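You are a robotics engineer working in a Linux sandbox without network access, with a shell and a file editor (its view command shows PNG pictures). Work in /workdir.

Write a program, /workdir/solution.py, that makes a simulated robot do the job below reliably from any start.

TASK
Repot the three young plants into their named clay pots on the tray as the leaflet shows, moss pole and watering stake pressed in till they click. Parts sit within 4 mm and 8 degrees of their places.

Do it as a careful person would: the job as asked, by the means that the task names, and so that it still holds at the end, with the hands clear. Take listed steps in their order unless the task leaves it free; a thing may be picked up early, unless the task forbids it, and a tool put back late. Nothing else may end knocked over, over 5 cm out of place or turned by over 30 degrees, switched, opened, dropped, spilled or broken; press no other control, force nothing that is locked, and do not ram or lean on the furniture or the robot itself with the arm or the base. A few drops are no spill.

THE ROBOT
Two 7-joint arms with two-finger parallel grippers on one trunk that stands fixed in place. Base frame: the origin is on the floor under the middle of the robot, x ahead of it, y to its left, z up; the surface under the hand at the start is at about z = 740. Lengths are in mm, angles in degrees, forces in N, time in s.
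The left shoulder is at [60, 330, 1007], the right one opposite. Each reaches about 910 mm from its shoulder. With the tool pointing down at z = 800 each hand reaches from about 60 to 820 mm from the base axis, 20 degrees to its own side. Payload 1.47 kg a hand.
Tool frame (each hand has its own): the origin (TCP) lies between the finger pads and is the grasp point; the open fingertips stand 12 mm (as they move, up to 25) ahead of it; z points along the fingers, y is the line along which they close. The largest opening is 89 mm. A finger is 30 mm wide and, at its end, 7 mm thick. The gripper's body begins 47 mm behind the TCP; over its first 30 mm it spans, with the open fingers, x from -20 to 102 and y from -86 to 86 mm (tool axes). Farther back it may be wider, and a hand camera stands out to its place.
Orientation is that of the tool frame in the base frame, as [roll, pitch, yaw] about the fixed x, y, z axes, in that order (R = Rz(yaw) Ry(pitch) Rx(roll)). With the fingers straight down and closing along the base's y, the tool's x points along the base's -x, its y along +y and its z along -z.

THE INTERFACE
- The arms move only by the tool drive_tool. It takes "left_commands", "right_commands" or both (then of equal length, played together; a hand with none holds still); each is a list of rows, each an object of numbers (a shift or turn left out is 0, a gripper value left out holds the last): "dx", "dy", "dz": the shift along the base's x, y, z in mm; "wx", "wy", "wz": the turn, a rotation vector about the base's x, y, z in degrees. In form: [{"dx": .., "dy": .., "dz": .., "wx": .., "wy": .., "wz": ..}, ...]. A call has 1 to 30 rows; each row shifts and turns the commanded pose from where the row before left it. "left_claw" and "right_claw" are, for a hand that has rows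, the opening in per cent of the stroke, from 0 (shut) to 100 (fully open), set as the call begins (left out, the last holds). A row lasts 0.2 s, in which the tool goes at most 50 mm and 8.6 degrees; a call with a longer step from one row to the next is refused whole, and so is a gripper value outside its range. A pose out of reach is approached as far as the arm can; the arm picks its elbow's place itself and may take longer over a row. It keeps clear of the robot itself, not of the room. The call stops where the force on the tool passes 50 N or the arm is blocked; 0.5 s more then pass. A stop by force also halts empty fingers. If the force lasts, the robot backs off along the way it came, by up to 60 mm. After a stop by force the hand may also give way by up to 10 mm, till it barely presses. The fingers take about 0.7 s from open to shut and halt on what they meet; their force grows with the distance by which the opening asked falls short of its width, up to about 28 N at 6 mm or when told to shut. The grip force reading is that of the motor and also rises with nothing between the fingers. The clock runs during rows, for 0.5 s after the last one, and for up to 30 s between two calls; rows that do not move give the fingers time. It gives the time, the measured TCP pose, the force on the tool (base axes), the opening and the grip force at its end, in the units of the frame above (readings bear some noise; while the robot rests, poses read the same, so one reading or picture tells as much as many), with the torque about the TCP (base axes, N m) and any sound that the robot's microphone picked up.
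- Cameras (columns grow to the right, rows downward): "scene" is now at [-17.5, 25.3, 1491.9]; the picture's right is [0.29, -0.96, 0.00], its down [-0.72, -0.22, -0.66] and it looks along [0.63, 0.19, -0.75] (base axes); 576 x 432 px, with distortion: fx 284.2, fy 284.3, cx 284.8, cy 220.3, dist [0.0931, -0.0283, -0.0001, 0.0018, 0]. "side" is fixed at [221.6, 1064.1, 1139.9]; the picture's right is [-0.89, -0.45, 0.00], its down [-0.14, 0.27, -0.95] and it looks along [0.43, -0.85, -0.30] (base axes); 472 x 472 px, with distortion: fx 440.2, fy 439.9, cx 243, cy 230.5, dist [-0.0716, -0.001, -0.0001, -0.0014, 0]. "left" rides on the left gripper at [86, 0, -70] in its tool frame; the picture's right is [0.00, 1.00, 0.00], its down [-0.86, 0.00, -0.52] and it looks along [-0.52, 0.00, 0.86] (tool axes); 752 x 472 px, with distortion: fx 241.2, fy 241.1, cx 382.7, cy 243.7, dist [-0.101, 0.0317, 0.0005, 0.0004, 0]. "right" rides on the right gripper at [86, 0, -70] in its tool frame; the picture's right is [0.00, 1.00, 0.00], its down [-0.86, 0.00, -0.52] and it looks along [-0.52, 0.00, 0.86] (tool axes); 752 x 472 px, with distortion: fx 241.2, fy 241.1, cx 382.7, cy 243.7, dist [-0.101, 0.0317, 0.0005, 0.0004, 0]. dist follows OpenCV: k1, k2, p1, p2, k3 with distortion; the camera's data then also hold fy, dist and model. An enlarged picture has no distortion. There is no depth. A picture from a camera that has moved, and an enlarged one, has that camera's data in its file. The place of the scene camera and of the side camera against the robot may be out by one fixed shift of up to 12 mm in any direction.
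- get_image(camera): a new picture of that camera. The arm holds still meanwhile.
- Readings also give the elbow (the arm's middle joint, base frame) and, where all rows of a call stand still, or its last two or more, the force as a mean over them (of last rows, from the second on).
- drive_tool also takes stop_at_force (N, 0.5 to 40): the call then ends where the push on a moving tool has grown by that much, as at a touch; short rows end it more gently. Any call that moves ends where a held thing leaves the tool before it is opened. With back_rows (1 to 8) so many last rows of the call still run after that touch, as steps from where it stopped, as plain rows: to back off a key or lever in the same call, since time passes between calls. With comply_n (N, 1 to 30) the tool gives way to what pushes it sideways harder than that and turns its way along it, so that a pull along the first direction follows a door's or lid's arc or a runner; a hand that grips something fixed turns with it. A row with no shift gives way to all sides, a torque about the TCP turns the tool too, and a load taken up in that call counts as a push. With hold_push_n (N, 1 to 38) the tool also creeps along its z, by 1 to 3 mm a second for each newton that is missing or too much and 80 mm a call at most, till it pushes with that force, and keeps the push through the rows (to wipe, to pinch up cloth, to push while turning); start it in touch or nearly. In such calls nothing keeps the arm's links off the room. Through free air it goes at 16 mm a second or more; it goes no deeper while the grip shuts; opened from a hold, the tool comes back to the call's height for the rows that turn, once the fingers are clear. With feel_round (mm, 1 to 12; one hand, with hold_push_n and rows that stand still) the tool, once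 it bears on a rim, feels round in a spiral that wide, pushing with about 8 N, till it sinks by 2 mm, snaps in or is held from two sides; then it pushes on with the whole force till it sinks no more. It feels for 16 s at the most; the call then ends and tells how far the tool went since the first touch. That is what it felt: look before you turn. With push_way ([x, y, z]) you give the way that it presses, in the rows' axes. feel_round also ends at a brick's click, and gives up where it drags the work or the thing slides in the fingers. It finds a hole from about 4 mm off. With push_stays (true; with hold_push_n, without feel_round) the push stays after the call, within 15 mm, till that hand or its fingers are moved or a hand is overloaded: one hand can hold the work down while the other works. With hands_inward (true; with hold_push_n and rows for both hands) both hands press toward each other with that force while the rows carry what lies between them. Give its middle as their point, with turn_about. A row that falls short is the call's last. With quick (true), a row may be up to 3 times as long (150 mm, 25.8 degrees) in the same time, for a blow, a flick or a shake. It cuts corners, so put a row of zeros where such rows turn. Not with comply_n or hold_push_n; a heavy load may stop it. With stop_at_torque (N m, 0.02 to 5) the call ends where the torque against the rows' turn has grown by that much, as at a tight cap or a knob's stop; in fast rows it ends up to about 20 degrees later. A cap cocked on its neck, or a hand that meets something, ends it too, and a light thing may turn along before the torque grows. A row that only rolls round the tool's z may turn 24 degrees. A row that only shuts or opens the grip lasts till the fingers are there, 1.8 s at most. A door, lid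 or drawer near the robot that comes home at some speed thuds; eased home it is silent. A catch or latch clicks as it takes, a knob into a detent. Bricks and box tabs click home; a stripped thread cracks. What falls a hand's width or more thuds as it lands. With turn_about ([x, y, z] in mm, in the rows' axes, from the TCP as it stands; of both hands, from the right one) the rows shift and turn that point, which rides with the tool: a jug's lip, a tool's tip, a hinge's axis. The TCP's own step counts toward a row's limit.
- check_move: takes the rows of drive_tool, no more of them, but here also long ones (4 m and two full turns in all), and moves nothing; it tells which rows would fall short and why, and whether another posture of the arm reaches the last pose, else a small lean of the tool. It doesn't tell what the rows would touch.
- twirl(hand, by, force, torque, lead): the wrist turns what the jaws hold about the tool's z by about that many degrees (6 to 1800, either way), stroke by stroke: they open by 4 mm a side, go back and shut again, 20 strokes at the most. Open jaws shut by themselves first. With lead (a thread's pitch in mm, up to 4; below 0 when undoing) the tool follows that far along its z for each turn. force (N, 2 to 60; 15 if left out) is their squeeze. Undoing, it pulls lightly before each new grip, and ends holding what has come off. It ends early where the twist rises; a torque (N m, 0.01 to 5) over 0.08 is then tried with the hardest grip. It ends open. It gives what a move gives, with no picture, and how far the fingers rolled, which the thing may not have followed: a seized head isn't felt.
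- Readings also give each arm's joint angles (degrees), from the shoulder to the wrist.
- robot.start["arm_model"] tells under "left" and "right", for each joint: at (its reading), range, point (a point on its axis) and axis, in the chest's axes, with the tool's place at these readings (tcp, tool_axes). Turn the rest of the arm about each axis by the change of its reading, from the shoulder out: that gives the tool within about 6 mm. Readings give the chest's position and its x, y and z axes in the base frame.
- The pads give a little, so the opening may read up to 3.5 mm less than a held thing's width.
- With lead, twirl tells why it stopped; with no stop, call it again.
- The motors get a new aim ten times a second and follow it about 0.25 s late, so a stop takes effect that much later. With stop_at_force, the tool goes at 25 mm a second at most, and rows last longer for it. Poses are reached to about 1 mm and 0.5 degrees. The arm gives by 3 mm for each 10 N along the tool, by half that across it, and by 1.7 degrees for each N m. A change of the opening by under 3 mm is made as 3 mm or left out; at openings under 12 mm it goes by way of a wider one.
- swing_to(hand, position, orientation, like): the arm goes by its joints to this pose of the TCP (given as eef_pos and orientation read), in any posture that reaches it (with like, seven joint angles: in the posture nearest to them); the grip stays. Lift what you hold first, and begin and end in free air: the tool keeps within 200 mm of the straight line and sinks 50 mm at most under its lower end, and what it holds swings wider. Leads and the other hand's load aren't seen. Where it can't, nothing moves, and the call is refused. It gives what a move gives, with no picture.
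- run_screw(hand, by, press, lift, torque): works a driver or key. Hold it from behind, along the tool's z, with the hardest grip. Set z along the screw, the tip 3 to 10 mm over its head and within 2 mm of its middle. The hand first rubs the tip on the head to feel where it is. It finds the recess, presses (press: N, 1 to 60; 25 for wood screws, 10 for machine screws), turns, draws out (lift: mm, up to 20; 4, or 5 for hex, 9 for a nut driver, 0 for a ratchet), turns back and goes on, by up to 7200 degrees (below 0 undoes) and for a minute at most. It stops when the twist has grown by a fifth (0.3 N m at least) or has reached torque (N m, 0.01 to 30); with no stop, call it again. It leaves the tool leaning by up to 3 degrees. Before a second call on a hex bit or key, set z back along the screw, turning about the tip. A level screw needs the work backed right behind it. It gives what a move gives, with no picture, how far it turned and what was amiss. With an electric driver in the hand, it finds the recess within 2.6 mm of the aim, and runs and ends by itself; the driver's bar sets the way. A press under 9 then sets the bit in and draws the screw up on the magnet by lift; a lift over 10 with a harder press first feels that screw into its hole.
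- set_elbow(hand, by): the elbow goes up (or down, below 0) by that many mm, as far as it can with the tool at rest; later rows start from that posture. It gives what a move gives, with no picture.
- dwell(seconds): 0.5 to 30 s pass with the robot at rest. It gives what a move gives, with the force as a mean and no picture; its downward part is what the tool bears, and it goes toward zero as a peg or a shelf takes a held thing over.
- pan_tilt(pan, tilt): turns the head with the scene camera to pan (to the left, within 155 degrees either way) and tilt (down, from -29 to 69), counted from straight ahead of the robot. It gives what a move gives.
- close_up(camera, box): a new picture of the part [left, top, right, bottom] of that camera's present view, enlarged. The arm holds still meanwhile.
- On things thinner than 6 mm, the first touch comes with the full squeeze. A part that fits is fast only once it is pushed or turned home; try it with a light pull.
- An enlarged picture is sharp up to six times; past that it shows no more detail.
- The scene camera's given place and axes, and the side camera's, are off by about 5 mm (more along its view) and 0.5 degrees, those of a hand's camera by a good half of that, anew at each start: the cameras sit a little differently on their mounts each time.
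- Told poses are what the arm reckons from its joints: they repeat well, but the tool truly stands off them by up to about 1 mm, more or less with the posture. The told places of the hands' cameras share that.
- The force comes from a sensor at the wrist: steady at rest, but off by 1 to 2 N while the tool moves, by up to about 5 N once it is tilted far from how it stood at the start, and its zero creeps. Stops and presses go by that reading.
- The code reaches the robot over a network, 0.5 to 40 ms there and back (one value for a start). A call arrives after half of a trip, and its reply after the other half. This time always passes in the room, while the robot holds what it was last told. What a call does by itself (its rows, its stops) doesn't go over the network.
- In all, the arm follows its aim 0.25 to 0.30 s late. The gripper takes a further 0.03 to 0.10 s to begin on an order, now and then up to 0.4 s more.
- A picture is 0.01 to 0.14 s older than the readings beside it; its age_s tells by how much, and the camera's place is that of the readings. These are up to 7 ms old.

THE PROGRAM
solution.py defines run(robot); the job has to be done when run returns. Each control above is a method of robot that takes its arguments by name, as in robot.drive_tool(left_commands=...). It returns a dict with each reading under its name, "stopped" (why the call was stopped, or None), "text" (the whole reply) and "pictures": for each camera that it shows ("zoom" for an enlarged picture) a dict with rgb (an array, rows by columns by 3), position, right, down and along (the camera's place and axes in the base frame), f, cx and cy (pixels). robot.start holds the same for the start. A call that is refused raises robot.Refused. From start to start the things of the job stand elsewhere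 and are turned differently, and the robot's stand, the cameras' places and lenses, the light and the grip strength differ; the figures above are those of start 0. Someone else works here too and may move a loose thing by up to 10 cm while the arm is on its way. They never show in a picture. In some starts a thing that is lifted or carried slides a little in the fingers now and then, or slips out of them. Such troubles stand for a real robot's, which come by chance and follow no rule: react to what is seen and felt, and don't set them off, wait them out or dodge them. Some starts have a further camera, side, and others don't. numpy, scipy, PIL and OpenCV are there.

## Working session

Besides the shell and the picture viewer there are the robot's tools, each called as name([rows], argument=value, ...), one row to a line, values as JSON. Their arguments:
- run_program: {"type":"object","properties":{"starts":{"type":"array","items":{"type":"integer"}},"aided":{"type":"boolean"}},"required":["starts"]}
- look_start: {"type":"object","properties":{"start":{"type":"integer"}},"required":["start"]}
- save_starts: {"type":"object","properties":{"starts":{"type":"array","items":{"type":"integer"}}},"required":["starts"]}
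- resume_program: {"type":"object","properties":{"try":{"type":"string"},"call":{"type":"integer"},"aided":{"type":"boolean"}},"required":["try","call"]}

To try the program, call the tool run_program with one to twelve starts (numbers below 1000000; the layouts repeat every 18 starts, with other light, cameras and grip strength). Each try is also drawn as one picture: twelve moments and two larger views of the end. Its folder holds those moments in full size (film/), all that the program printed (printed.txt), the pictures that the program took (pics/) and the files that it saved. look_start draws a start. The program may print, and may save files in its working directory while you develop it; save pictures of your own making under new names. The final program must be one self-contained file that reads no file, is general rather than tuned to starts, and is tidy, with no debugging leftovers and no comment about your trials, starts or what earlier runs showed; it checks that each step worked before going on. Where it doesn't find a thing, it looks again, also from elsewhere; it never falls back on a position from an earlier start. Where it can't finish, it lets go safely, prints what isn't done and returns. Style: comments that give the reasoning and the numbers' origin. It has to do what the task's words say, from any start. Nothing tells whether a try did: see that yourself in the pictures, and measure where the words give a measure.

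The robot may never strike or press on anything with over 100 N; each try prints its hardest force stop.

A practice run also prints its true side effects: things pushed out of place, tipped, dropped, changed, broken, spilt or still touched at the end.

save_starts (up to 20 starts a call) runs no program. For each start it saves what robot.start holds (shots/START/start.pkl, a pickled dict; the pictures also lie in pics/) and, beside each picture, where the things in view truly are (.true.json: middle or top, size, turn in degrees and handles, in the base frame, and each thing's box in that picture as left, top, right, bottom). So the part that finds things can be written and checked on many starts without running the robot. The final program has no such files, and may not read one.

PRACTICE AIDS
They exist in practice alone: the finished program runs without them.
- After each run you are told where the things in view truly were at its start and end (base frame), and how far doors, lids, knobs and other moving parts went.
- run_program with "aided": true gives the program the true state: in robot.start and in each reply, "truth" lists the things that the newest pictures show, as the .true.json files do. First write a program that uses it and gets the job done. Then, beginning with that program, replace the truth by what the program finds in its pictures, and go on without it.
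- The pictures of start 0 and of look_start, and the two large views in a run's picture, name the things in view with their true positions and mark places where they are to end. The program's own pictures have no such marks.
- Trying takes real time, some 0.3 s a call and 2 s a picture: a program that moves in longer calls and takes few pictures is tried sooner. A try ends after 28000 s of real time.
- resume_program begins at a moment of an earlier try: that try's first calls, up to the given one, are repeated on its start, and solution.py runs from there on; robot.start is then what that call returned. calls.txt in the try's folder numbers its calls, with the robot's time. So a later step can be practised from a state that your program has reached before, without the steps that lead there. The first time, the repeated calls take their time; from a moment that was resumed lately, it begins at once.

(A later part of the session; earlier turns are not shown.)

```bash
cd /workdir; ls; ls src; wc -l src/*.py truth_tail.py; cat build.sh
```

```text
__pycache__
a.png
b.png
ba.py
build.sh
c.png
cal.pkl
calfit.py
carve.py
carved.pkl
collect_tail.py
d.png
dev.py
e1.py
e2.py
exp_tail.py
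fake.py
grip.py
kin0.py
lay.py
lib0.py
m0.png
m1.png
m2.png
mont.py
o1
o2
old_routes.py
pics
prof.py
rect.py
rectv.py
runs
sh.py
shots
showc.py
solution.py
src
start0
summ.py
t1.py
t10.py
t11.py
t12.py
t13.py
t14.py
t15.py
t16.py
t17.py
t18.py
t19.py
t2.py
t20.py
t21.py
t3.py
t4.py
t5.py
t6.py
t7.py
t8.py
t9.py
t_kin.py
tile.py
tri.py
tri2.py
truth_tail.py
10_geometry.py
20_arm.py
30_motion0.py
40_camera.py
45_fit.py
50_things.py
60_routes.py
65_hands.py
70_plans.py
80_job.py
   90 src/10_geometry.py
  185 src/20_arm.py
   39 src/30_motion0.py
   62 src/40_camera.py
  131 src/45_fit.py
  217 src/50_things.py
  186 src/60_routes.py
   90 src/65_hands.py
  235 src/70_plans.py
  145 src/80_job.py
   58 truth_tail.py
 1438 total
#!/bin/bash
cd /workdir; cat $(ls src/[0-9]*.py | grep -v '0\.py$') "$@" > solution.py; python3 -m py_compile solution.py; wc -l solution.py
```

```bash
cd /workdir; cat src/10_geometry.py src/20_arm.py
```

```text
from functools import lru_cache
from itertools import islice

import cv2
import numpy as np
from scipy import ndimage
from scipy.optimize import least_squares
from scipy.spatial import cKDTree
from scipy.spatial.transform import Rotation

UP = np.array([0.0, 0.0, 1.0])


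# ---------------------------------------------------------------- poses (4 x 4, mm)

def rot(axis, degrees):
    return Rotation.from_rotvec(np.radians(degrees) * np.asarray(axis, float)).as_matrix()


def rot_z(degrees):
    c, s = np.cos(np.radians(degrees)), np.sin(np.radians(degrees))
    return np.array([[c, -s, 0], [s, c, 0], [0, 0, 1.0]])


def pose(position=(0, 0, 0), axes=None):
    T = np.eye(4)
    T[:3, 3] = position
    if axes is not None:
        T[:3, :3] = axes
    return T


def upright(x, y, z, yaw=0.0):
    return pose((x, y, z), rot_z(yaw))


def inverse(T):
    return pose(-T[:3, :3].T @ T[:3, 3], T[:3, :3].T)


def apply(T, points):
    return np.asarray(points, float) @ T[:3, :3].T + T[:3, 3]


def shifted(T, by):
    return pose(T[:3, 3] + by, T[:3, :3])


def yaw_of(T):
    return np.degrees(np.arctan2(T[1, 0] - T[0, 1], T[0, 0] + T[1, 1]))


def lean_of(T):
    return np.degrees(np.arccos(np.clip(T[2, 2], -1, 1)))


def turn_between(A, B):
    """Rotation vector (degrees, base axes) that takes the axes of A to those of B."""
    return Rotation.from_matrix(B[:3, :3] @ A[:3, :3].T).as_rotvec(degrees=True)


def wrap(angle, period=360.0):
    return (angle + period / 2) % period - period / 2


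def unit(v):
    return v / np.maximum(np.linalg.norm(v, axis=-1, keepdims=True), 1e-12)


def norm(v):
    return float(np.linalg.norm(v))


def heading(degrees):
    return np.array([np.cos(np.radians(degrees)), np.sin(np.radians(degrees)), 0.0])


def bearing(v):
    return np.degrees(np.arctan2(v[1], v[0]))


def tool_axes(azimuth, tilt, roll=0.0):
    """Fingers leaning by tilt from straight down toward azimuth. At roll 0 they close level
    and the camera is on the near, lower side; at roll 180 it is on top."""
    return rot_z(azimuth) @ rot((0, 1, 0), -tilt) @ rot_z(roll) @ np.diag([-1.0, 1.0, -1.0])


def ring(radius, z=0.0, count=48, centre=(0, 0)):
    a = np.arange(count) * 2 * np.pi / count
    return np.c_[centre[0] + radius * np.cos(a), centre[1] + radius * np.sin(a), np.full(count, float(z))]


# ---------------------------------------------------------------- arm kinematics

class Kinematics:
    """Closed-form inverse kinematics from robot.start["arm_model"]. With all readings at zero the
    arm stands straight up, its joints alternately along z and y, so five lengths describe it."""

    def __init__(self, model, chest):
        turn, shift = np.eye(3), np.zeros(3)
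        points, axes = [], []
        for point, axis, reading in zip(np.array(model["point"]), unit(np.array(model["axis"])), model["at"]):
            points.append(turn @ point + shift)
            axes.append(turn @ axis)
            back = rot(axis, -reading)
            shift, turn = shift + turn @ (point - back @ point), turn @ back
        tcp = turn @ model["tcp"] + shift
        self.sign = np.round(np.sum(axes, axis=1))
        self.shoulder = points[0] + chest
        self.upper, self.fore, self.hand = ((b - a) * (1, 0, 1) for a, b in
                                            ((points[0], points[3]), (points[3], points[5]), (points[5], tcp)))
        self.flange = np.round(turn @ np.array(model["tool_axes"]).T)
        self.limits = np.array(model["range"], float)
        self.stretch = norm(self.upper) + norm(self.fore)

    def room(self, wrists):
        """How far the wrist is from the nearer of the two columns."""
        return np.hypot(wrists[..., 0] - self.shoulder[0], np.abs(wrists[..., 1]) - abs(self.shoulder[1]))

    def allows(self, wrists, room=240.0):
        """Within about 200 mm of a column the robot dodges by swinging its elbow, which may bring it down on the bench."""
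        return (np.linalg.norm(wrists - self.shoulder, axis=-1) < self.stretch - 2.5) & (self.room(wrists) > room)

    def solve(self, tools, step=4.0):
        """All postures for n tool poses, with the last joint sampled every step degrees.
        Gives joint angles, elbows, wrists and forearm axes [n, m, .] and a cost [n, m], inf if unusable."""
        tools = np.asarray(tools).reshape(-1, 4, 4)
        last = np.radians(np.arange(-168.0, 168.1, step))
        c, s = np.cos(last)[None, :, None], np.sin(last)[None, :, None]
        plain = tools[:, :3, :3] @ self.flange.T
        x7, y7, z6 = (plain[:, None, :, k] for k in range(3))
        x6, y6 = c * x7 - s * y7, s * x7 + c * y7
        wrist = tools[:, None, :3, 3] - self.hand[0] * x6 - self.hand[2] * z6
        span = np.linalg.norm(wrist - self.shoulder, axis=-1)
        line = (wrist - self.shoulder) / span[..., None]
        a, b = norm(self.upper), norm(self.fore)
        bend = np.arccos(np.clip((span ** 2 - a * a - b * b) / (2 * a * b), -1, 1))
        upper_angle, fore_angle = (np.arctan2(v[0], v[2]) for v in (self.upper, self.fore))
        q4 = bend + upper_angle - fore_angle
        # Angles in the plane of the arm, from the upper arm's axis: the line to the wrist, then the forearm's axis.
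        line_angle = upper_angle + np.arctan2(b * np.sin(bend), a + b * np.cos(bend))
        cone = q4 - line_angle
        # The forearm's axis lies on a cone round that line and has to be square to joint 6: two swivels do that.
        along = np.sum(y6 * line, axis=-1)
        e1 = unit(y6 - along[..., None] * line)
        e2 = np.cross(line, e1)
        swivel = -along / np.maximum(np.tan(cone) * np.sqrt(np.maximum(1 - along ** 2, 0)), 1e-9)
        usable = (np.abs(swivel) <= 1) & self.allows(wrist) & (cone < np.pi / 2)
        swivel = np.clip(swivel, -1, 1)[..., None]
        results = []
        for branch in (1, -1):
            inward = swivel * e1 + branch * np.sqrt(1 - swivel ** 2) * e2
            y3 = np.cross(line, inward)
            cl, sl = np.cos(line_angle)[..., None], np.sin(line_angle)[..., None]
            z3, x3 = cl * line - sl * inward, sl * line + cl * inward
            z5 = np.cos(cone)[..., None] * line + np.sin(cone)[..., None] * inward
            x5, x4 = np.cross(y6, z5), np.cross(y3, z5)
            q5 = np.arctan2(np.sum(x5 * y3, -1), np.sum(x5 * x4, -1))
            q6 = np.arctan2(np.sum(z6 * x5, -1), np.sum(z6 * z5, -1))
            for lean in (1, -1):
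                q1 = np.arctan2(lean * z3[..., 1], lean * z3[..., 0])
                q2 = lean * np.arccos(np.clip(z3[..., 2], -1, 1))
                q3 = np.arctan2(lean * y3[..., 2], -lean * x3[..., 2])
                q = np.degrees(np.stack([q1, q2, q3, q4, q5, q6, last + 0 * q1], -1)) * self.sign
                elbow = self.shoulder + self.upper[0] * x3 + self.upper[2] * z3
                margin = np.minimum(q - self.limits[:, 0], self.limits[:, 1] - q).min(-1)
                # Elbow up (its plane near upright), joints off their stops, and some reach in hand.
                level = unit(np.cross(UP, line))
                swung = np.degrees(np.arccos(np.clip(np.sum(y3 * level, -1), -1, 1)))
                spare = self.stretch - span
                cost = ((swung / 40) ** 2 + (np.maximum(35 - margin, 0) / 15) ** 2
                        + (np.maximum(45 - spare, 0) / 22) ** 2 + (np.maximum(340 - self.room(wrist), 0) / 50) ** 2
                        + (q[..., 0] / 200) ** 2)
                good = usable & (margin > 8) & (spare > 4) & (swung < 85)
                results.append((q, elbow, wrist, z5, np.where(good, cost, np.inf)))
        return [np.concatenate(part, axis=1) for part in zip(*results)]

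    def best(self, tools, step=4.0):
        """For each tool pose the most comfortable posture with the wrist bent down, and with it bent up (rows can't
        get from one to the other): angles, elbow, wrist, forearm axis and cost, each [n, 2, .]."""
        parts = self.solve(tools, step)
        costs = np.where(parts[0][:, None, :, 5] * np.array([[1], [-1]]) > 0, parts[-1][:, None], np.inf)
        return [part[np.arange(len(costs))[:, None], costs.argmin(-1)] for part in parts[:-1]] + [costs.min(-1)]

    def postures(self, tool):
        """Those of the two postures for a pose that exist, the better first."""
        q, *_, cost = (part[0] for part in self.best(tool))
        return [q[k] for k in np.argsort(cost) if np.isfinite(cost[k])]

    def chain(self, q):
        """Tool pose, and a point on each joint's axis and its direction, for the joint angles q."""
        turn, axes = np.eye(3), []
        for k, angle in enumerate(np.radians(q) * self.sign):
            c, s = np.cos(angle), np.sin(angle)
            axes.append(turn[:, 1 if k % 2 else 2])
            turn = turn @ (np.array([[c, 0, s], [0, 1, 0], [-s, 0, c]]) if k % 2 else
                           np.array([[c, -s, 0], [s, c, 0], [0, 0, 1]]))
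            if k == 2:
                elbow = self.shoulder + turn @ self.upper
            elif k == 3:
                wrist = elbow + turn @ self.fore
            elif k == 5:
                tcp = wrist + turn @ self.hand
        points = np.array([self.shoulder] * 3 + [elbow, wrist, wrist, tcp])
        return pose(tcp, turn @ self.flange), points, np.array(axes)

    def follow(self, q, tools):
        """Leads the arm from the angles q through closely spaced poses by least joint motion, keeping off the
        stops, as the robot does. Gives angles, elbows, wrists and forearm axes, or None if it can't follow."""
        q, trail = np.array(q, float), []
        for target in tools:
            before = q
            for _ in range(8):
                T, points, axes = self.chain(q)
                skew = target[:3, :3] @ T[:3, :3].T
                error = np.r_[(target[:3, 3] - T[:3, 3]) / 300, (skew - skew.T)[(2, 0, 1), (1, 2, 0)] / 2]
                if norm(error) < 0.002:
                    break
                lever = (T[:3, 3] - points) / 300
                swept = axes[:, (1, 2, 0)] * lever[:, (2, 0, 1)] - axes[:, (2, 0, 1)] * lever[:, (1, 2, 0)]
                slope = np.c_[swept, axes].T * self.sign
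                solver = slope.T @ np.linalg.inv(slope @ slope.T + 1e-4 * np.eye(6))
                away = 0.15 * (np.maximum(self.limits[:, 0] + 20 - q, 0) - np.maximum(q + 20 - self.limits[:, 1], 0))
                q = q + np.degrees(solver @ error) + away - solver @ (slope @ away)
            else:
                return None
            if np.abs(q - before).max() > 30 or np.any(q < self.limits[:, 0] - 1) or np.any(q > self.limits[:, 1] + 1):
                return None
            trail.append((q, points[3], points[4], axes[4]))
        return [np.array(part) for part in zip(*trail)]


# ---------------------------------------------------------------- the hand's shape

def tip_reach(opening):
    """How far the fingertips stand ahead of the TCP: the linkage swings them from 24.5 (shut) to 12 (open)."""
    return 24.5 - 12.5 * (max(opening - 12.0, 0.0) / 76.8) ** 2


@lru_cache(maxsize=None)
def hand_balls(opening):
    """The gripper as balls (x, y, z, radius) in the tool frame, measured on pictures of it."""
    half, tip = opening / 2, tip_reach(opening)

    def block(xs, ys, zs, radius):
        return [(x, y, z, radius) for x in xs for y in ys for z in zs]

    def rod(start, end, radius, count):
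        return [(*point, radius) for point in np.linspace(start, end, count)]

    share = np.clip((opening - 10) / 79, 0, 1)
    knuckle, corner = (half + 12, tip - 47), (51.5 + 28.5 * share ** 0.8, -45.5 - 25.5 * share)
    bend = (half + 27, tip - 63)
    side = (block(np.linspace(-11.5, 11.5, 5), [half + 3.5], tip - np.linspace(3.5, 38, 7), 3.5)
            + block((-4, 4), [half + 10], tip - np.linspace(14, 38, 5), 4)
            + [ball for x in (-7, 7) for ball in rod((x, *knuckle), (x, 10 + 0.55 * half, -50), 8, 4)]
            + rod((0, *knuckle), (0, *bend), 7.5, 3) + rod((0, *bend), (0, *corner), 7, 4)
            + rod((0, *corner), (0, 48, corner[1] - 14), 7, 4)
            + block((-14, 15), (0, 14, 28, 41), [-57], 10) + block([0], (0, 14, 27), [-73], 26)
            + block((-16, 17), [39], (-75, -95, -115), 13) + block([0], (0, 21), [-103], 32)
            + block([0], (0, 14), [-135], 38) + block((-47, -38), [8], (-95, -113), 13)
            + block((83, 99), [7], (-78, -90), 12) + rod((40, 0, -124), (80, 0, -96), 8, 5)
            + rod((0, 0, -165), (0, 0, -250), 42, 4) + [(0, 46, -171, 12)])
    side = np.array(side)
    return np.vstack([side, side[side[:, 1] > 0] * (1, -1, 1, 1)])


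def arm_balls(tools, elbows, wrists, forearms):
    """Wrist and forearm as balls [n, m, 4]. The forearm leaves the wrist along its axis, then bends to the elbow."""
    neck = tools[:, :3, 3] - 235 * tools[:, :3, 2]
    bend = wrists - 150 * forearms
    parts = [(a + share * (b - a), radius) for a, b, radius, shares in
             ((neck, wrists, 52, (0.5, 1)), (wrists, bend, 55, (0.33, 0.67, 1)), (bend, elbows, 62, (0.25, 0.5, 0.75, 1)))
             for share in shares]
    return np.stack([np.c_[centre, np.full(len(centre), radius)] for centre, radius in parts], 1)
```

```bash
cd /workdir; cat src/50_things.py src/60_routes.py
```

```text
# ---------------------------------------------------------------- the parts
# Sizes are measured on close pictures. Each part's frame stands at the middle of its foot.

BENCH = 740.0


def lathe(profile, centre=(0, 0), spacing=4.0):
    """Surface points of a profile [(radius, z), ...] turned about the vertical."""
    steps = [np.linspace(a, b, int(norm(np.subtract(a, b)) / spacing) + 2)[:-1] for a, b in zip(profile, profile[1:])]
    return np.vstack([ring(r, z, int(2 * np.pi * r / spacing) + 1, centre) for r, z in np.vstack(steps + [profile[-1:]])])


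def sheet(corner, edge_a, edge_b, spacing=5.0):
    a, b = (np.linspace(0, 1, int(norm(edge) / spacing) + 2) for edge in (edge_a, edge_b))
    return (np.array(corner, float) + a[:, None, None] * np.array(edge_a) + b[None, :, None] * np.array(edge_b)).reshape(-1, 3)


def walls(length, width, height, spacing=5.0):
    corners = np.array([(1, 1, 0), (-1, 1, 0), (-1, -1, 0), (1, -1, 0), (1, 1, 0)]) * (length / 2, width / 2, 0)
    return np.vstack([sheet(a, b - a, height * UP, spacing) for a, b in zip(corners, corners[1:])])


def slab(centre, length, width, height):
    top = sheet((-length / 2, -width / 2, height), (length, 0, 0), (0, width, 0), 14)
    return np.vstack([walls(length, width, height, 14), top]) + (*centre, BENCH)


def stalk(joints, radius=2.6):
    line = np.vstack([np.linspace(a, b, int(norm(np.subtract(a, b)) / 3) + 2) for a, b in zip(joints, joints[1:])])
    return (line[:, None] + ring(radius, 0, 6)).reshape(-1, 3)


def leaf(base, tip, half_width):
    """A blade that is widest at its stalk and has lobes behind it; 4 mm thick to cover its curl."""
    rib = np.subtract(tip, base)
    side = unit(np.cross(rib, UP))
    along, across = np.meshgrid(np.linspace(-0.32, 1, 20), np.linspace(-1, 1, 15))
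    across = across * half_width * np.interp(along, (-0.32, -0.22, 0, 0.3, 0.65, 1), (0.6, 0.85, 1, 0.96, 0.62, 0.05))
    blade = np.array(base) + along.reshape(-1, 1) * rib + across.reshape(-1, 1) * side
    return np.vstack([blade + face * unit(np.cross(rib, side)) for face in (-2, 2)])


def as_balls(points, radius=2.0, grain=11.0):
    _, first = np.unique(np.round(points / grain), axis=0, return_index=True)
    return np.c_[points[first], np.full(len(first), radius)]


class Thing:
    """A part on the bench; T is its pose as last seen. A part that is carried also has: slack, how much wider
    than the grip the fingers stand on the way in and out; lifts, the rise that frees it on the bench and in
    a holder; turns, the yaws that look alike; guarded, the last stretch over its place that is felt down."""

    turns = (0.0,)
    drop, guarded = 0.0, 16.0

    def __init__(self, name, cloud):
        self.name, self.cloud, self.balls = name, cloud, as_balls(cloud)
        self.T, self.table = None, None

    @property
    def at(self):
        return self.T[:3, 3]

    def points(self):
        return apply(self.T, self.cloud)

    def lift_at(self, T):
        """The straight rise that frees the part where it stands, at T."""
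        return self.lifts[int(T[2, 3] > BENCH + 7)]

    def grip_table(self):
        """The tool's poses on the part, the width between the fingers, and how much each grip is disliked."""
        if self.table is None:
            self.table = [np.array(column) for column in zip(*self.grips())]
        return self.table


class Tray(Thing):
    """Its x runs to the right along the rings, as in the leaflet."""

    PITCH, FLOOR = 135.0, 4.0

    def __init__(self):
        rings = [lathe([(38, 4), (40, 12), (45, 12)], (k * self.PITCH, 0)) for k in (-1, 0, 1)]
        super().__init__("tray", np.vstack([walls(410, 125, 20), *rings]))

    def ring(self, k):
        return self.T @ pose((k * self.PITCH, 0, self.FLOOR))


class Pack(Thing):
    """Its x runs from the elephant ear's cup to the monstera's."""

    PITCH, FLOOR = 115.0, 8.0

    def __init__(self):
        cups = [lathe([(35, 4), (44, 68), (47.5, 71), (47, 75), (44, 75)], (k * self.PITCH, 0)) for k in (-1, 0, 1)]
        super().__init__("nursery pack", np.vstack([walls(321, 80, 4), *cups]))

    def cup(self, k):
        return self.T @ pose((k * self.PITCH, 0, self.FLOOR))


class Block(Thing):
    """Its x runs from the stake's hole to the pole's."""

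    def __init__(self):
        top = sheet((-52, -20, 38), np.array([104, 0, 0]), np.array([0, 40, 0]))
        super().__init__("cane block", np.vstack([walls(116, 60, 5), walls(104, 40, 38), top]))

    def hole(self, k):
        return self.T @ pose((30 * k, 0, 6))


class Pot(Thing):
    """Too wide for the jaws, so it is pinched by its rim. Its two labels face its y and -y."""

    FLOOR, HEIGHT = 5.0, 101.0
    slack, lifts, turns = (22, 16), (35.0, 35.0), (0.0, 180.0)

    def __init__(self, name):
        super().__init__(name, lathe([(0, 8), (31, 8), (48.7, 100), (53, 101), (54.5, 98), (54, 82), (49, 81), (35.7, 0)]))

    def grips(self):
        """The pads lie along the wall, which leans by 10 degrees; about their normal the hand may tilt freely."""
        for azimuth in range(0, 360, 15):
            for tilt in (0, 15, -15, 30, -30, 45, -45):
                for roll in (0, 180):
                    axes = rot((1, 0, 0), -10) @ tool_axes(0, tilt, roll)
                    yield upright(0, 0, 0, azimuth) @ pose((0, 50.3, 95), axes), 10, (tilt / 40) ** 2


class Disc(Thing):
    THICK = 8.0
    drop = 23.0
    slack, lifts, turns = (20, 7), (35.0, 90.0), np.arange(0.0, 360, 30)

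    def __init__(self):
        super().__init__("drain disc", lathe([(28, 0), (28, 6), (6, 6), (6, 28), (4, 31), (0, 31)], spacing=3.0))

    def grips(self):
        """The fingertips take only the top 10 mm of the peg, so that they reach as deep into the pot as can be."""
        for azimuth in range(0, 360, 30):
            for tilt in (0, 8, 16, 24, 40, 55, 65):
                for roll in (0, 180):
                    axes = tool_axes(azimuth, tilt, roll)
                    yield pose((0, 0, 21 + tilt / 7), axes) @ pose((0, 0, tilt / 5.5 - tip_reach(12))), 12, (tilt / 30) ** 2


class Plant(Thing):
    """A root ball with a stout stub to hold it by; the leaves lean toward its -y."""

    SOIL, SOCKET = 68.0, (0.0, 22.0)
    guarded = 36.0
    slack, lifts = (22, 30), (40.0, 105.0)

    def __init__(self, name, stub, top, shoots, holds):
        self.stub, self.top, self.holds = stub, top, holds
        self.leaves = np.vstack([leaf(joints[-1], tip, half_width) for joints, tip, half_width in shoots])
        self.stalks = np.vstack([stalk(joints) for joints, _, _ in shoots])
        self.ball = lathe([(0, 0), (30, 0), (41, 68), (36, 74), (0, 76)])
        super().__init__(name, np.vstack([self.ball, lathe([(8.5, 72), (8.5, top), (0, top)], stub), self.leaves, self.stalks]))

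    def grips(self):
        """The jaws are centred on all that comes between them, stalks included."""
        core = np.vstack([self.stalks, lathe([(8.5, 72), (8.5, self.top)], self.stub, 1.5)])
        for azimuths, tilt, roll, height, beyond, aside, lean, dislike in self.holds:
            for azimuth in azimuths:
                axes = rot(heading(azimuth), lean * np.sign(heading(azimuth)[0])) @ tool_axes(azimuth, tilt, roll)
                tool = pose((*self.stub, height), axes) @ pose((aside, 0, beyond - 24))
                x, y, z = apply(inverse(tool), core).T
                y = y[(np.abs(x) < 15) & (np.abs(z + 3) < 27)]
                yield tool @ pose((0, (y.min() + y.max()) / 2, 0)), round(np.ptp(y)), dislike


class Cane(Thing):
    """The moss pole or the watering stake: a peg of 32 mm under a body that is held near its top."""

    PEG = 32.0
    guarded, slack = 44.0, (26, 14)
    turns = np.arange(0.0, 360, 15)

    def __init__(self, name, body, lift):
        super().__init__(name, lathe([(0, 0), (5, 4), (5, self.PEG), *body, (0, body[-1][1])], spacing=3.0))
        self.radius, self.length = body[-1]
        self.lifts = (50.0, lift)

    def grips(self):
        for azimuth in range(0, 360, 15):
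            for tilt in (0, 15, 30, 45, 60, 75):
                for roll in (0, 180):
                    tool = pose((0, 0, self.length - 14), tool_axes(azimuth, tilt, roll)) @ pose((0, 0, -5))
                    yield tool, round(2 * self.radius), (tilt / 60) ** 2


def make_plants():
    """Each shoot is its stalk's bends, its leaf's tip and the leaf's half width, triangulated from pictures."""
    return [Plant("monstera", (0, -8), 133,
                  [([(-3.5, -13.5, 86), (-10.5, -16, 97), (-16, -19, 110), (-19.5, -22.6, 130), (-22, -26, 166)], (-38.5, -40, 126), 22),
                   ([(3.5, -13.5, 86), (10.5, -16, 97), (16, -19, 110), (19.5, -22.6, 130), (22, -26, 176)], (38.5, -41, 136), 22),
                   ([(0, -14, 86), (0, -19, 110), (0, -24, 140), (0, -30, 210)], (0, -57, 162), 28)],
                  [((2,), 84, 180, 105, 14, 0, 4.5, 2), ((178,), 80, 180, 106, 14, 0, 4.5, 2),
                   ((44,), 85, 180, 110, 11, 0, 7, 0.5), ((130,), 84, 180, 111, 11, 0, 7, 0), ((-43, -137), 60, 180, 105, 12, 0, 5, 0),
                   ((43,), 75, 180, 101, 10, 0, 7, 0.5)]),
            Plant("money tree", (0, 8), 146,
                  [([(0, 1.5, 129), (-6, -2.6, 135), (-13.5, -9, 148), (-22, -19, 178)], (-45, -42, 168), 27),
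                   ([(0, 1.5, 129), (6, -2.6, 135), (13, -8, 148), (22, -19, 188)], (46, -41, 179), 27),
                   ([(0, 1.5, 129), (0, -6, 148), (0, -14.5, 175), (0, -26, 212)], (0, -60, 203), 28)],
                  [(range(-180, 1, 15), 60, 180, 106, 14, 0, 0, 0), (range(-180, 180, 15), 75, 180, 105, 12, 0, 0, 0),
                   (range(-135, -44, 15), 40, 0, 104, 12, 0, 0, 0), (range(-180, 180, 15), 85, 180, 107, 12, 0, 0, 0.5)]),
            Plant("elephant ear", (0, -12), 124,
                  [([(-1, -21, 82), (-4, -23.6, 110), (-6.4, -28, 140), (-10, -37, 230)], (-17.5, -57, 168), 31),
                   ([(1, -22, 82), (8, -24.5, 110), (13.3, -27.5, 140), (18.5, -35, 185)], (27.6, -49, 135), 24)],
                  [((-81,), 30, 0, 102, 13, 0, 0, 0.5), ((-81,), 45, 0, 104, 11, 0, 0, 0), ((-81,), 60, 180, 105, 11, 0, 0, 0), ((-81,), 75, 180, 106, 10, 0, 0, 0),
                   ((-22,), 72, 180, 108, 13, 0, 4.5, 0.5), ((-3,), 77, 180, 108, 15, 0, 4.5, 0.5)])]


# ---------------------------------------------------------------- routes

class Space:
    """What a hand and its load have to keep clear of: a cloud of surface points, and the bench."""

    def __init__(self, clouds, bench):
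        self.tree = cKDTree(np.vstack(clouds), balanced_tree=False)
        self.bench = bench

    def gaps(self, balls, floor=True):
        """The least gap for each set of balls [n, m, 4]; gaps over 40 mm all count as 40."""
        centres, radii = balls[..., :3], balls[..., 3]
        gap = np.full(radii.shape, 40.0)
        for part, widest in ((radii <= 14, 14), (radii > 14, 62)):
            if part.any():
                gap[part] = self.tree.query(centres[part], distance_upper_bound=widest + 40)[0] - radii[part]
        if floor:
            gap = np.minimum(gap, centres[..., 2] - radii - self.bench)
        return np.minimum(gap.min(-1), 40.0)


def placed(tools, balls):
    tools = np.asarray(tools).reshape(-1, 4, 4)
    centres = np.einsum("nij,mj->nmi", tools[:, :3, :3], balls[:, :3]) + tools[:, None, :3, 3]
    return np.concatenate([centres, np.broadcast_to(balls[None, :, 3:], centres.shape[:2] + (1,))], -1)


class Leg:
    """A straight move. A level leg turns about the vertical, which keeps a load upright; any other
    turns the fingers' direction the short way and rolls about it. laps adds whole turns."""

    def __init__(self, start, end, level=False, laps=0):
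        self.start, self.end, self.level, self.laps = start, end, level, laps
        A, B = start[:3, :3], end[:3, :3]
        self.axis = UP if level else A[:, 2]
        moved = B @ A.T @ self.axis
        cross = np.cross(self.axis, moved)
        self.swing = unit(cross) * np.arctan2(norm(cross), self.axis @ moved)
        rest = Rotation.from_rotvec(-self.swing).as_matrix() @ B @ A.T
        self.twist = Rotation.from_matrix(rest).as_rotvec() @ self.axis + 2 * np.pi * laps
        self.length = norm(end[:3, 3] - start[:3, 3])
        self.angle = np.degrees(np.hypot(self.twist, norm(self.swing)))

    def at(self, shares):
        shares = np.asarray(shares, float)[:, None]
        turn = Rotation.from_rotvec(shares * self.swing) * Rotation.from_rotvec(shares * self.twist * self.axis)
        tools = np.tile(np.eye(4), (len(shares), 1, 1))
        tools[:, :3, :3] = turn.as_matrix() @ self.start[:3, :3]
        tools[:, :3, 3] = self.start[:3, 3] + shares * (self.end[:3, 3] - self.start[:3, 3])
        return tools

    def steps(self, shift=14.0, turn=4.0):
        count = int(max(1, np.ceil(self.length / shift), np.ceil(self.angle / turn)))
        return self.at(np.arange(1, count + 1) / count)

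    def paced(self, shift, turn):
        """One pose a row, the first and last rows shorter so that nothing is jerked."""
        need = max(self.length / shift, self.angle / turn, 0.01)
        count = int(np.ceil(need + 1)) if need > 1 else 1 + (need > 0.4)
        pace = np.minimum(1.0, np.minimum(np.arange(count) + 1, count - np.arange(count)) / 2)
        return self.at(np.cumsum(pace) / pace.sum())

    def effort(self):
        return np.hypot(self.length, 4 * self.angle) + 40


def chain_of(poses, level=False):
    return [Leg(a, b, level) for a, b in zip(poses, poses[1:])]


def level_legs(start, end):
    """The two ways round between two poses of an upright load, the shorter first."""
    return sorted((Leg(start, end, True, laps) for laps in (0, 1, -1)), key=Leg.effort)[:2]


def reversed_legs(legs):
    return [Leg(leg.end, leg.start, leg.level, leg.laps * -1) for leg in legs[::-1]]


class Router:
    """Tries ways for one arm, with the given balls round its tool, on the model of the arm and the bench.
    Plans are made with full margins; ease (0 to 1) gives them up where things turned out otherwise."""

    # A swing sinks by 50 mm at most, and the tallest part tops out at 1020.
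    HIGH = 1130.0

    def __init__(self, kinematics, space, balls, ease=0.0):
        self.kinematics, self.space, self.balls, self.ease = kinematics, space, balls, ease
        self.ends = []

    def set_ends(self, *poses):
        """Right over these poses the way may be as tight as they are; the margin grows with the distance."""
        self.ends = [(T[:2, 3], min(self.space.gaps(placed(T, self.balls))[0] - 1.5, 4.0) - 4 * self.ease) for T in poses]

    def trace(self, q, legs):
        """The arm's angles after the legs, or None if it can't follow them."""
        for leg in legs:
            trail = self.kinematics.follow(q, leg.steps())
            if trail is None or not self.kinematics.allows(trail[2], 240 - 60 * self.ease).all():
                return None
            if np.any(self.space.gaps(arm_balls(leg.steps(), *trail[1:])) < 6 - 10 * self.ease):
                return None
            q = trail[0][-1]
        return q

    def clear(self, legs):
        tools = np.concatenate([leg.steps() for leg in legs])
        need = np.full(len(tools), 15 - 9 * self.ease)
        for position, gap in self.ends:
            need = np.minimum(need, gap + 0.15 * np.linalg.norm(tools[:, :2, 3] - position, axis=1))
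        return all(np.all(self.space.gaps(placed(tools[part], self.balls)) >= need[part])
                   for part in (slice(len(tools) // 2, len(tools) // 2 + 1), slice(None, None, 5), slice(None)))

    def inward(self, T, by):
        return shifted(T, by * unit((self.kinematics.shoulder - T[:3, 3]) * (1, 1, 0)))

    def climbs(self, q, start):
        """Ways from start up into free air, the plainest first, each with the angles at its top."""
        self.set_ends(start)
        if start[2, 3] > self.HIGH - 5:
            yield [], q
        for back, rise in ((0, 0), (0, 60), (50, 0), (0, 130), (50, 60), (100, 0), (100, 100)):
            knee = shifted(start @ pose((0, 0, -back)), rise * UP)
            for pull in (0, 70, 140, 220, -70):
                top = self.inward(shifted(knee, max(self.HIGH - knee[2, 3], 10) * UP), pull)
                legs = chain_of([start, knee, top] if back or rise else [start, top])
                end = self.trace(q, legs) if top[0, 3] > 230 and self.clear(legs) else None
                if end is not None:
                    yield legs, end

    def descents(self, poses):
        """Ways down from free air through the poses, found backward from a good posture at the last one:
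        (angles at the top, legs to the first pose, angles at the last)."""
        onward = chain_of(poses)
        for posture in self.kinematics.postures(poses[-1]):
            q = self.trace(posture, reversed_legs(onward))
            for legs, top in self.climbs(q, poses[0]) if q is not None else ():
                end = self.trace(top, reversed_legs(legs) + onward)
                if end is not None:
                    yield top, reversed_legs(legs), end
                    break

    def carry(self, q, start, goal, then):
        """A way that keeps the load upright: straight, or up, across and down, also bowed toward the shoulder.
        From its end the arm has to be able to follow the poses in then. Gives the legs and the angles after those."""
        self.set_ends(start, goal)
        heights = max(start[2, 3], goal[2, 3]) + np.array([0, 40, 80, 125, 175, 230, 290])
        for whole in level_legs(start, goal):
            routes, failures = [], 0
            for height in heights:
                a, b = (shifted(T, (height - T[2, 3]) * UP) for T in (start, goal))
                for bow in (0, 80, 160, -70):
                    middle = self.inward(whole.at([0.5])[0], bow)
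                    middle[2, 3] = height
                    routes += [[start, first, middle, last, goal] for first in (start, a) for last in (goal, b)]
            routes = np.array(routes)
            routes = routes[np.isfinite(self.kinematics.best(routes[:, 1:4], 12.0)[-1][:, int(q[5] < 0)]).reshape(-1, 3).all(1)]
            spans = np.linalg.norm(np.diff(routes[..., :3, 3], axis=1), axis=-1)
            for k in np.argsort((spans + 30 * (spans > 0.5)).sum(1)):
                legs = [leg for leg in chain_of(routes[k], True) if leg.length > 0.5 or leg.angle > 0.2]
                if failures < 5 and (not legs or self.clear(legs)):
                    end = self.trace(q, legs + chain_of([goal, *then]))
                    if end is not None:
                        return legs, end
                    failures += 1
        return None, None

    def swings(self, start, goal):
        """Ways between two postures in free air, as the postures to swing to in turn. The joints move evenly, if need
        be by way of a more upright arm; each stretch is so short that the robot has no cause to seek its own way."""
        for upright_share in (0, 0.25, 0.5, 0.75):
            middle = (start + goal) / 2 * (1 - upright_share * np.array([0, 1, 0, 1, 0, 0, 0]))
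            path = np.vstack([np.linspace(start, middle, 21), np.linspace(middle, goal, 21)[1:]])
            tools, points, axes = (np.array(part) for part in zip(*map(self.kinematics.chain, path)))
            links = arm_balls(tools, points[:, 3], points[:, 4], axes[:, 4])
            if min(self.space.gaps(placed(tools, self.balls))[3:-3].min() - 30, self.space.gaps(links)[3:-3].min() - 15) < 0:
                continue
            tips, stops = tools[:, :3, 3], [0]
            while stops[-1] < 40:
                i = stops[-1]
                stops.append(next(j for j in range(20 if upright_share and i < 20 else 40, i, -1)
                                  if np.linalg.norm(tips[i:j + 1] - np.linspace(tips[i], tips[j], j - i + 1), axis=1).max() < 170
                                  and tips[i:j + 1, 2].min() > min(tips[i, 2], tips[j, 2]) - 40))
            yield path[stops[1:]]
```

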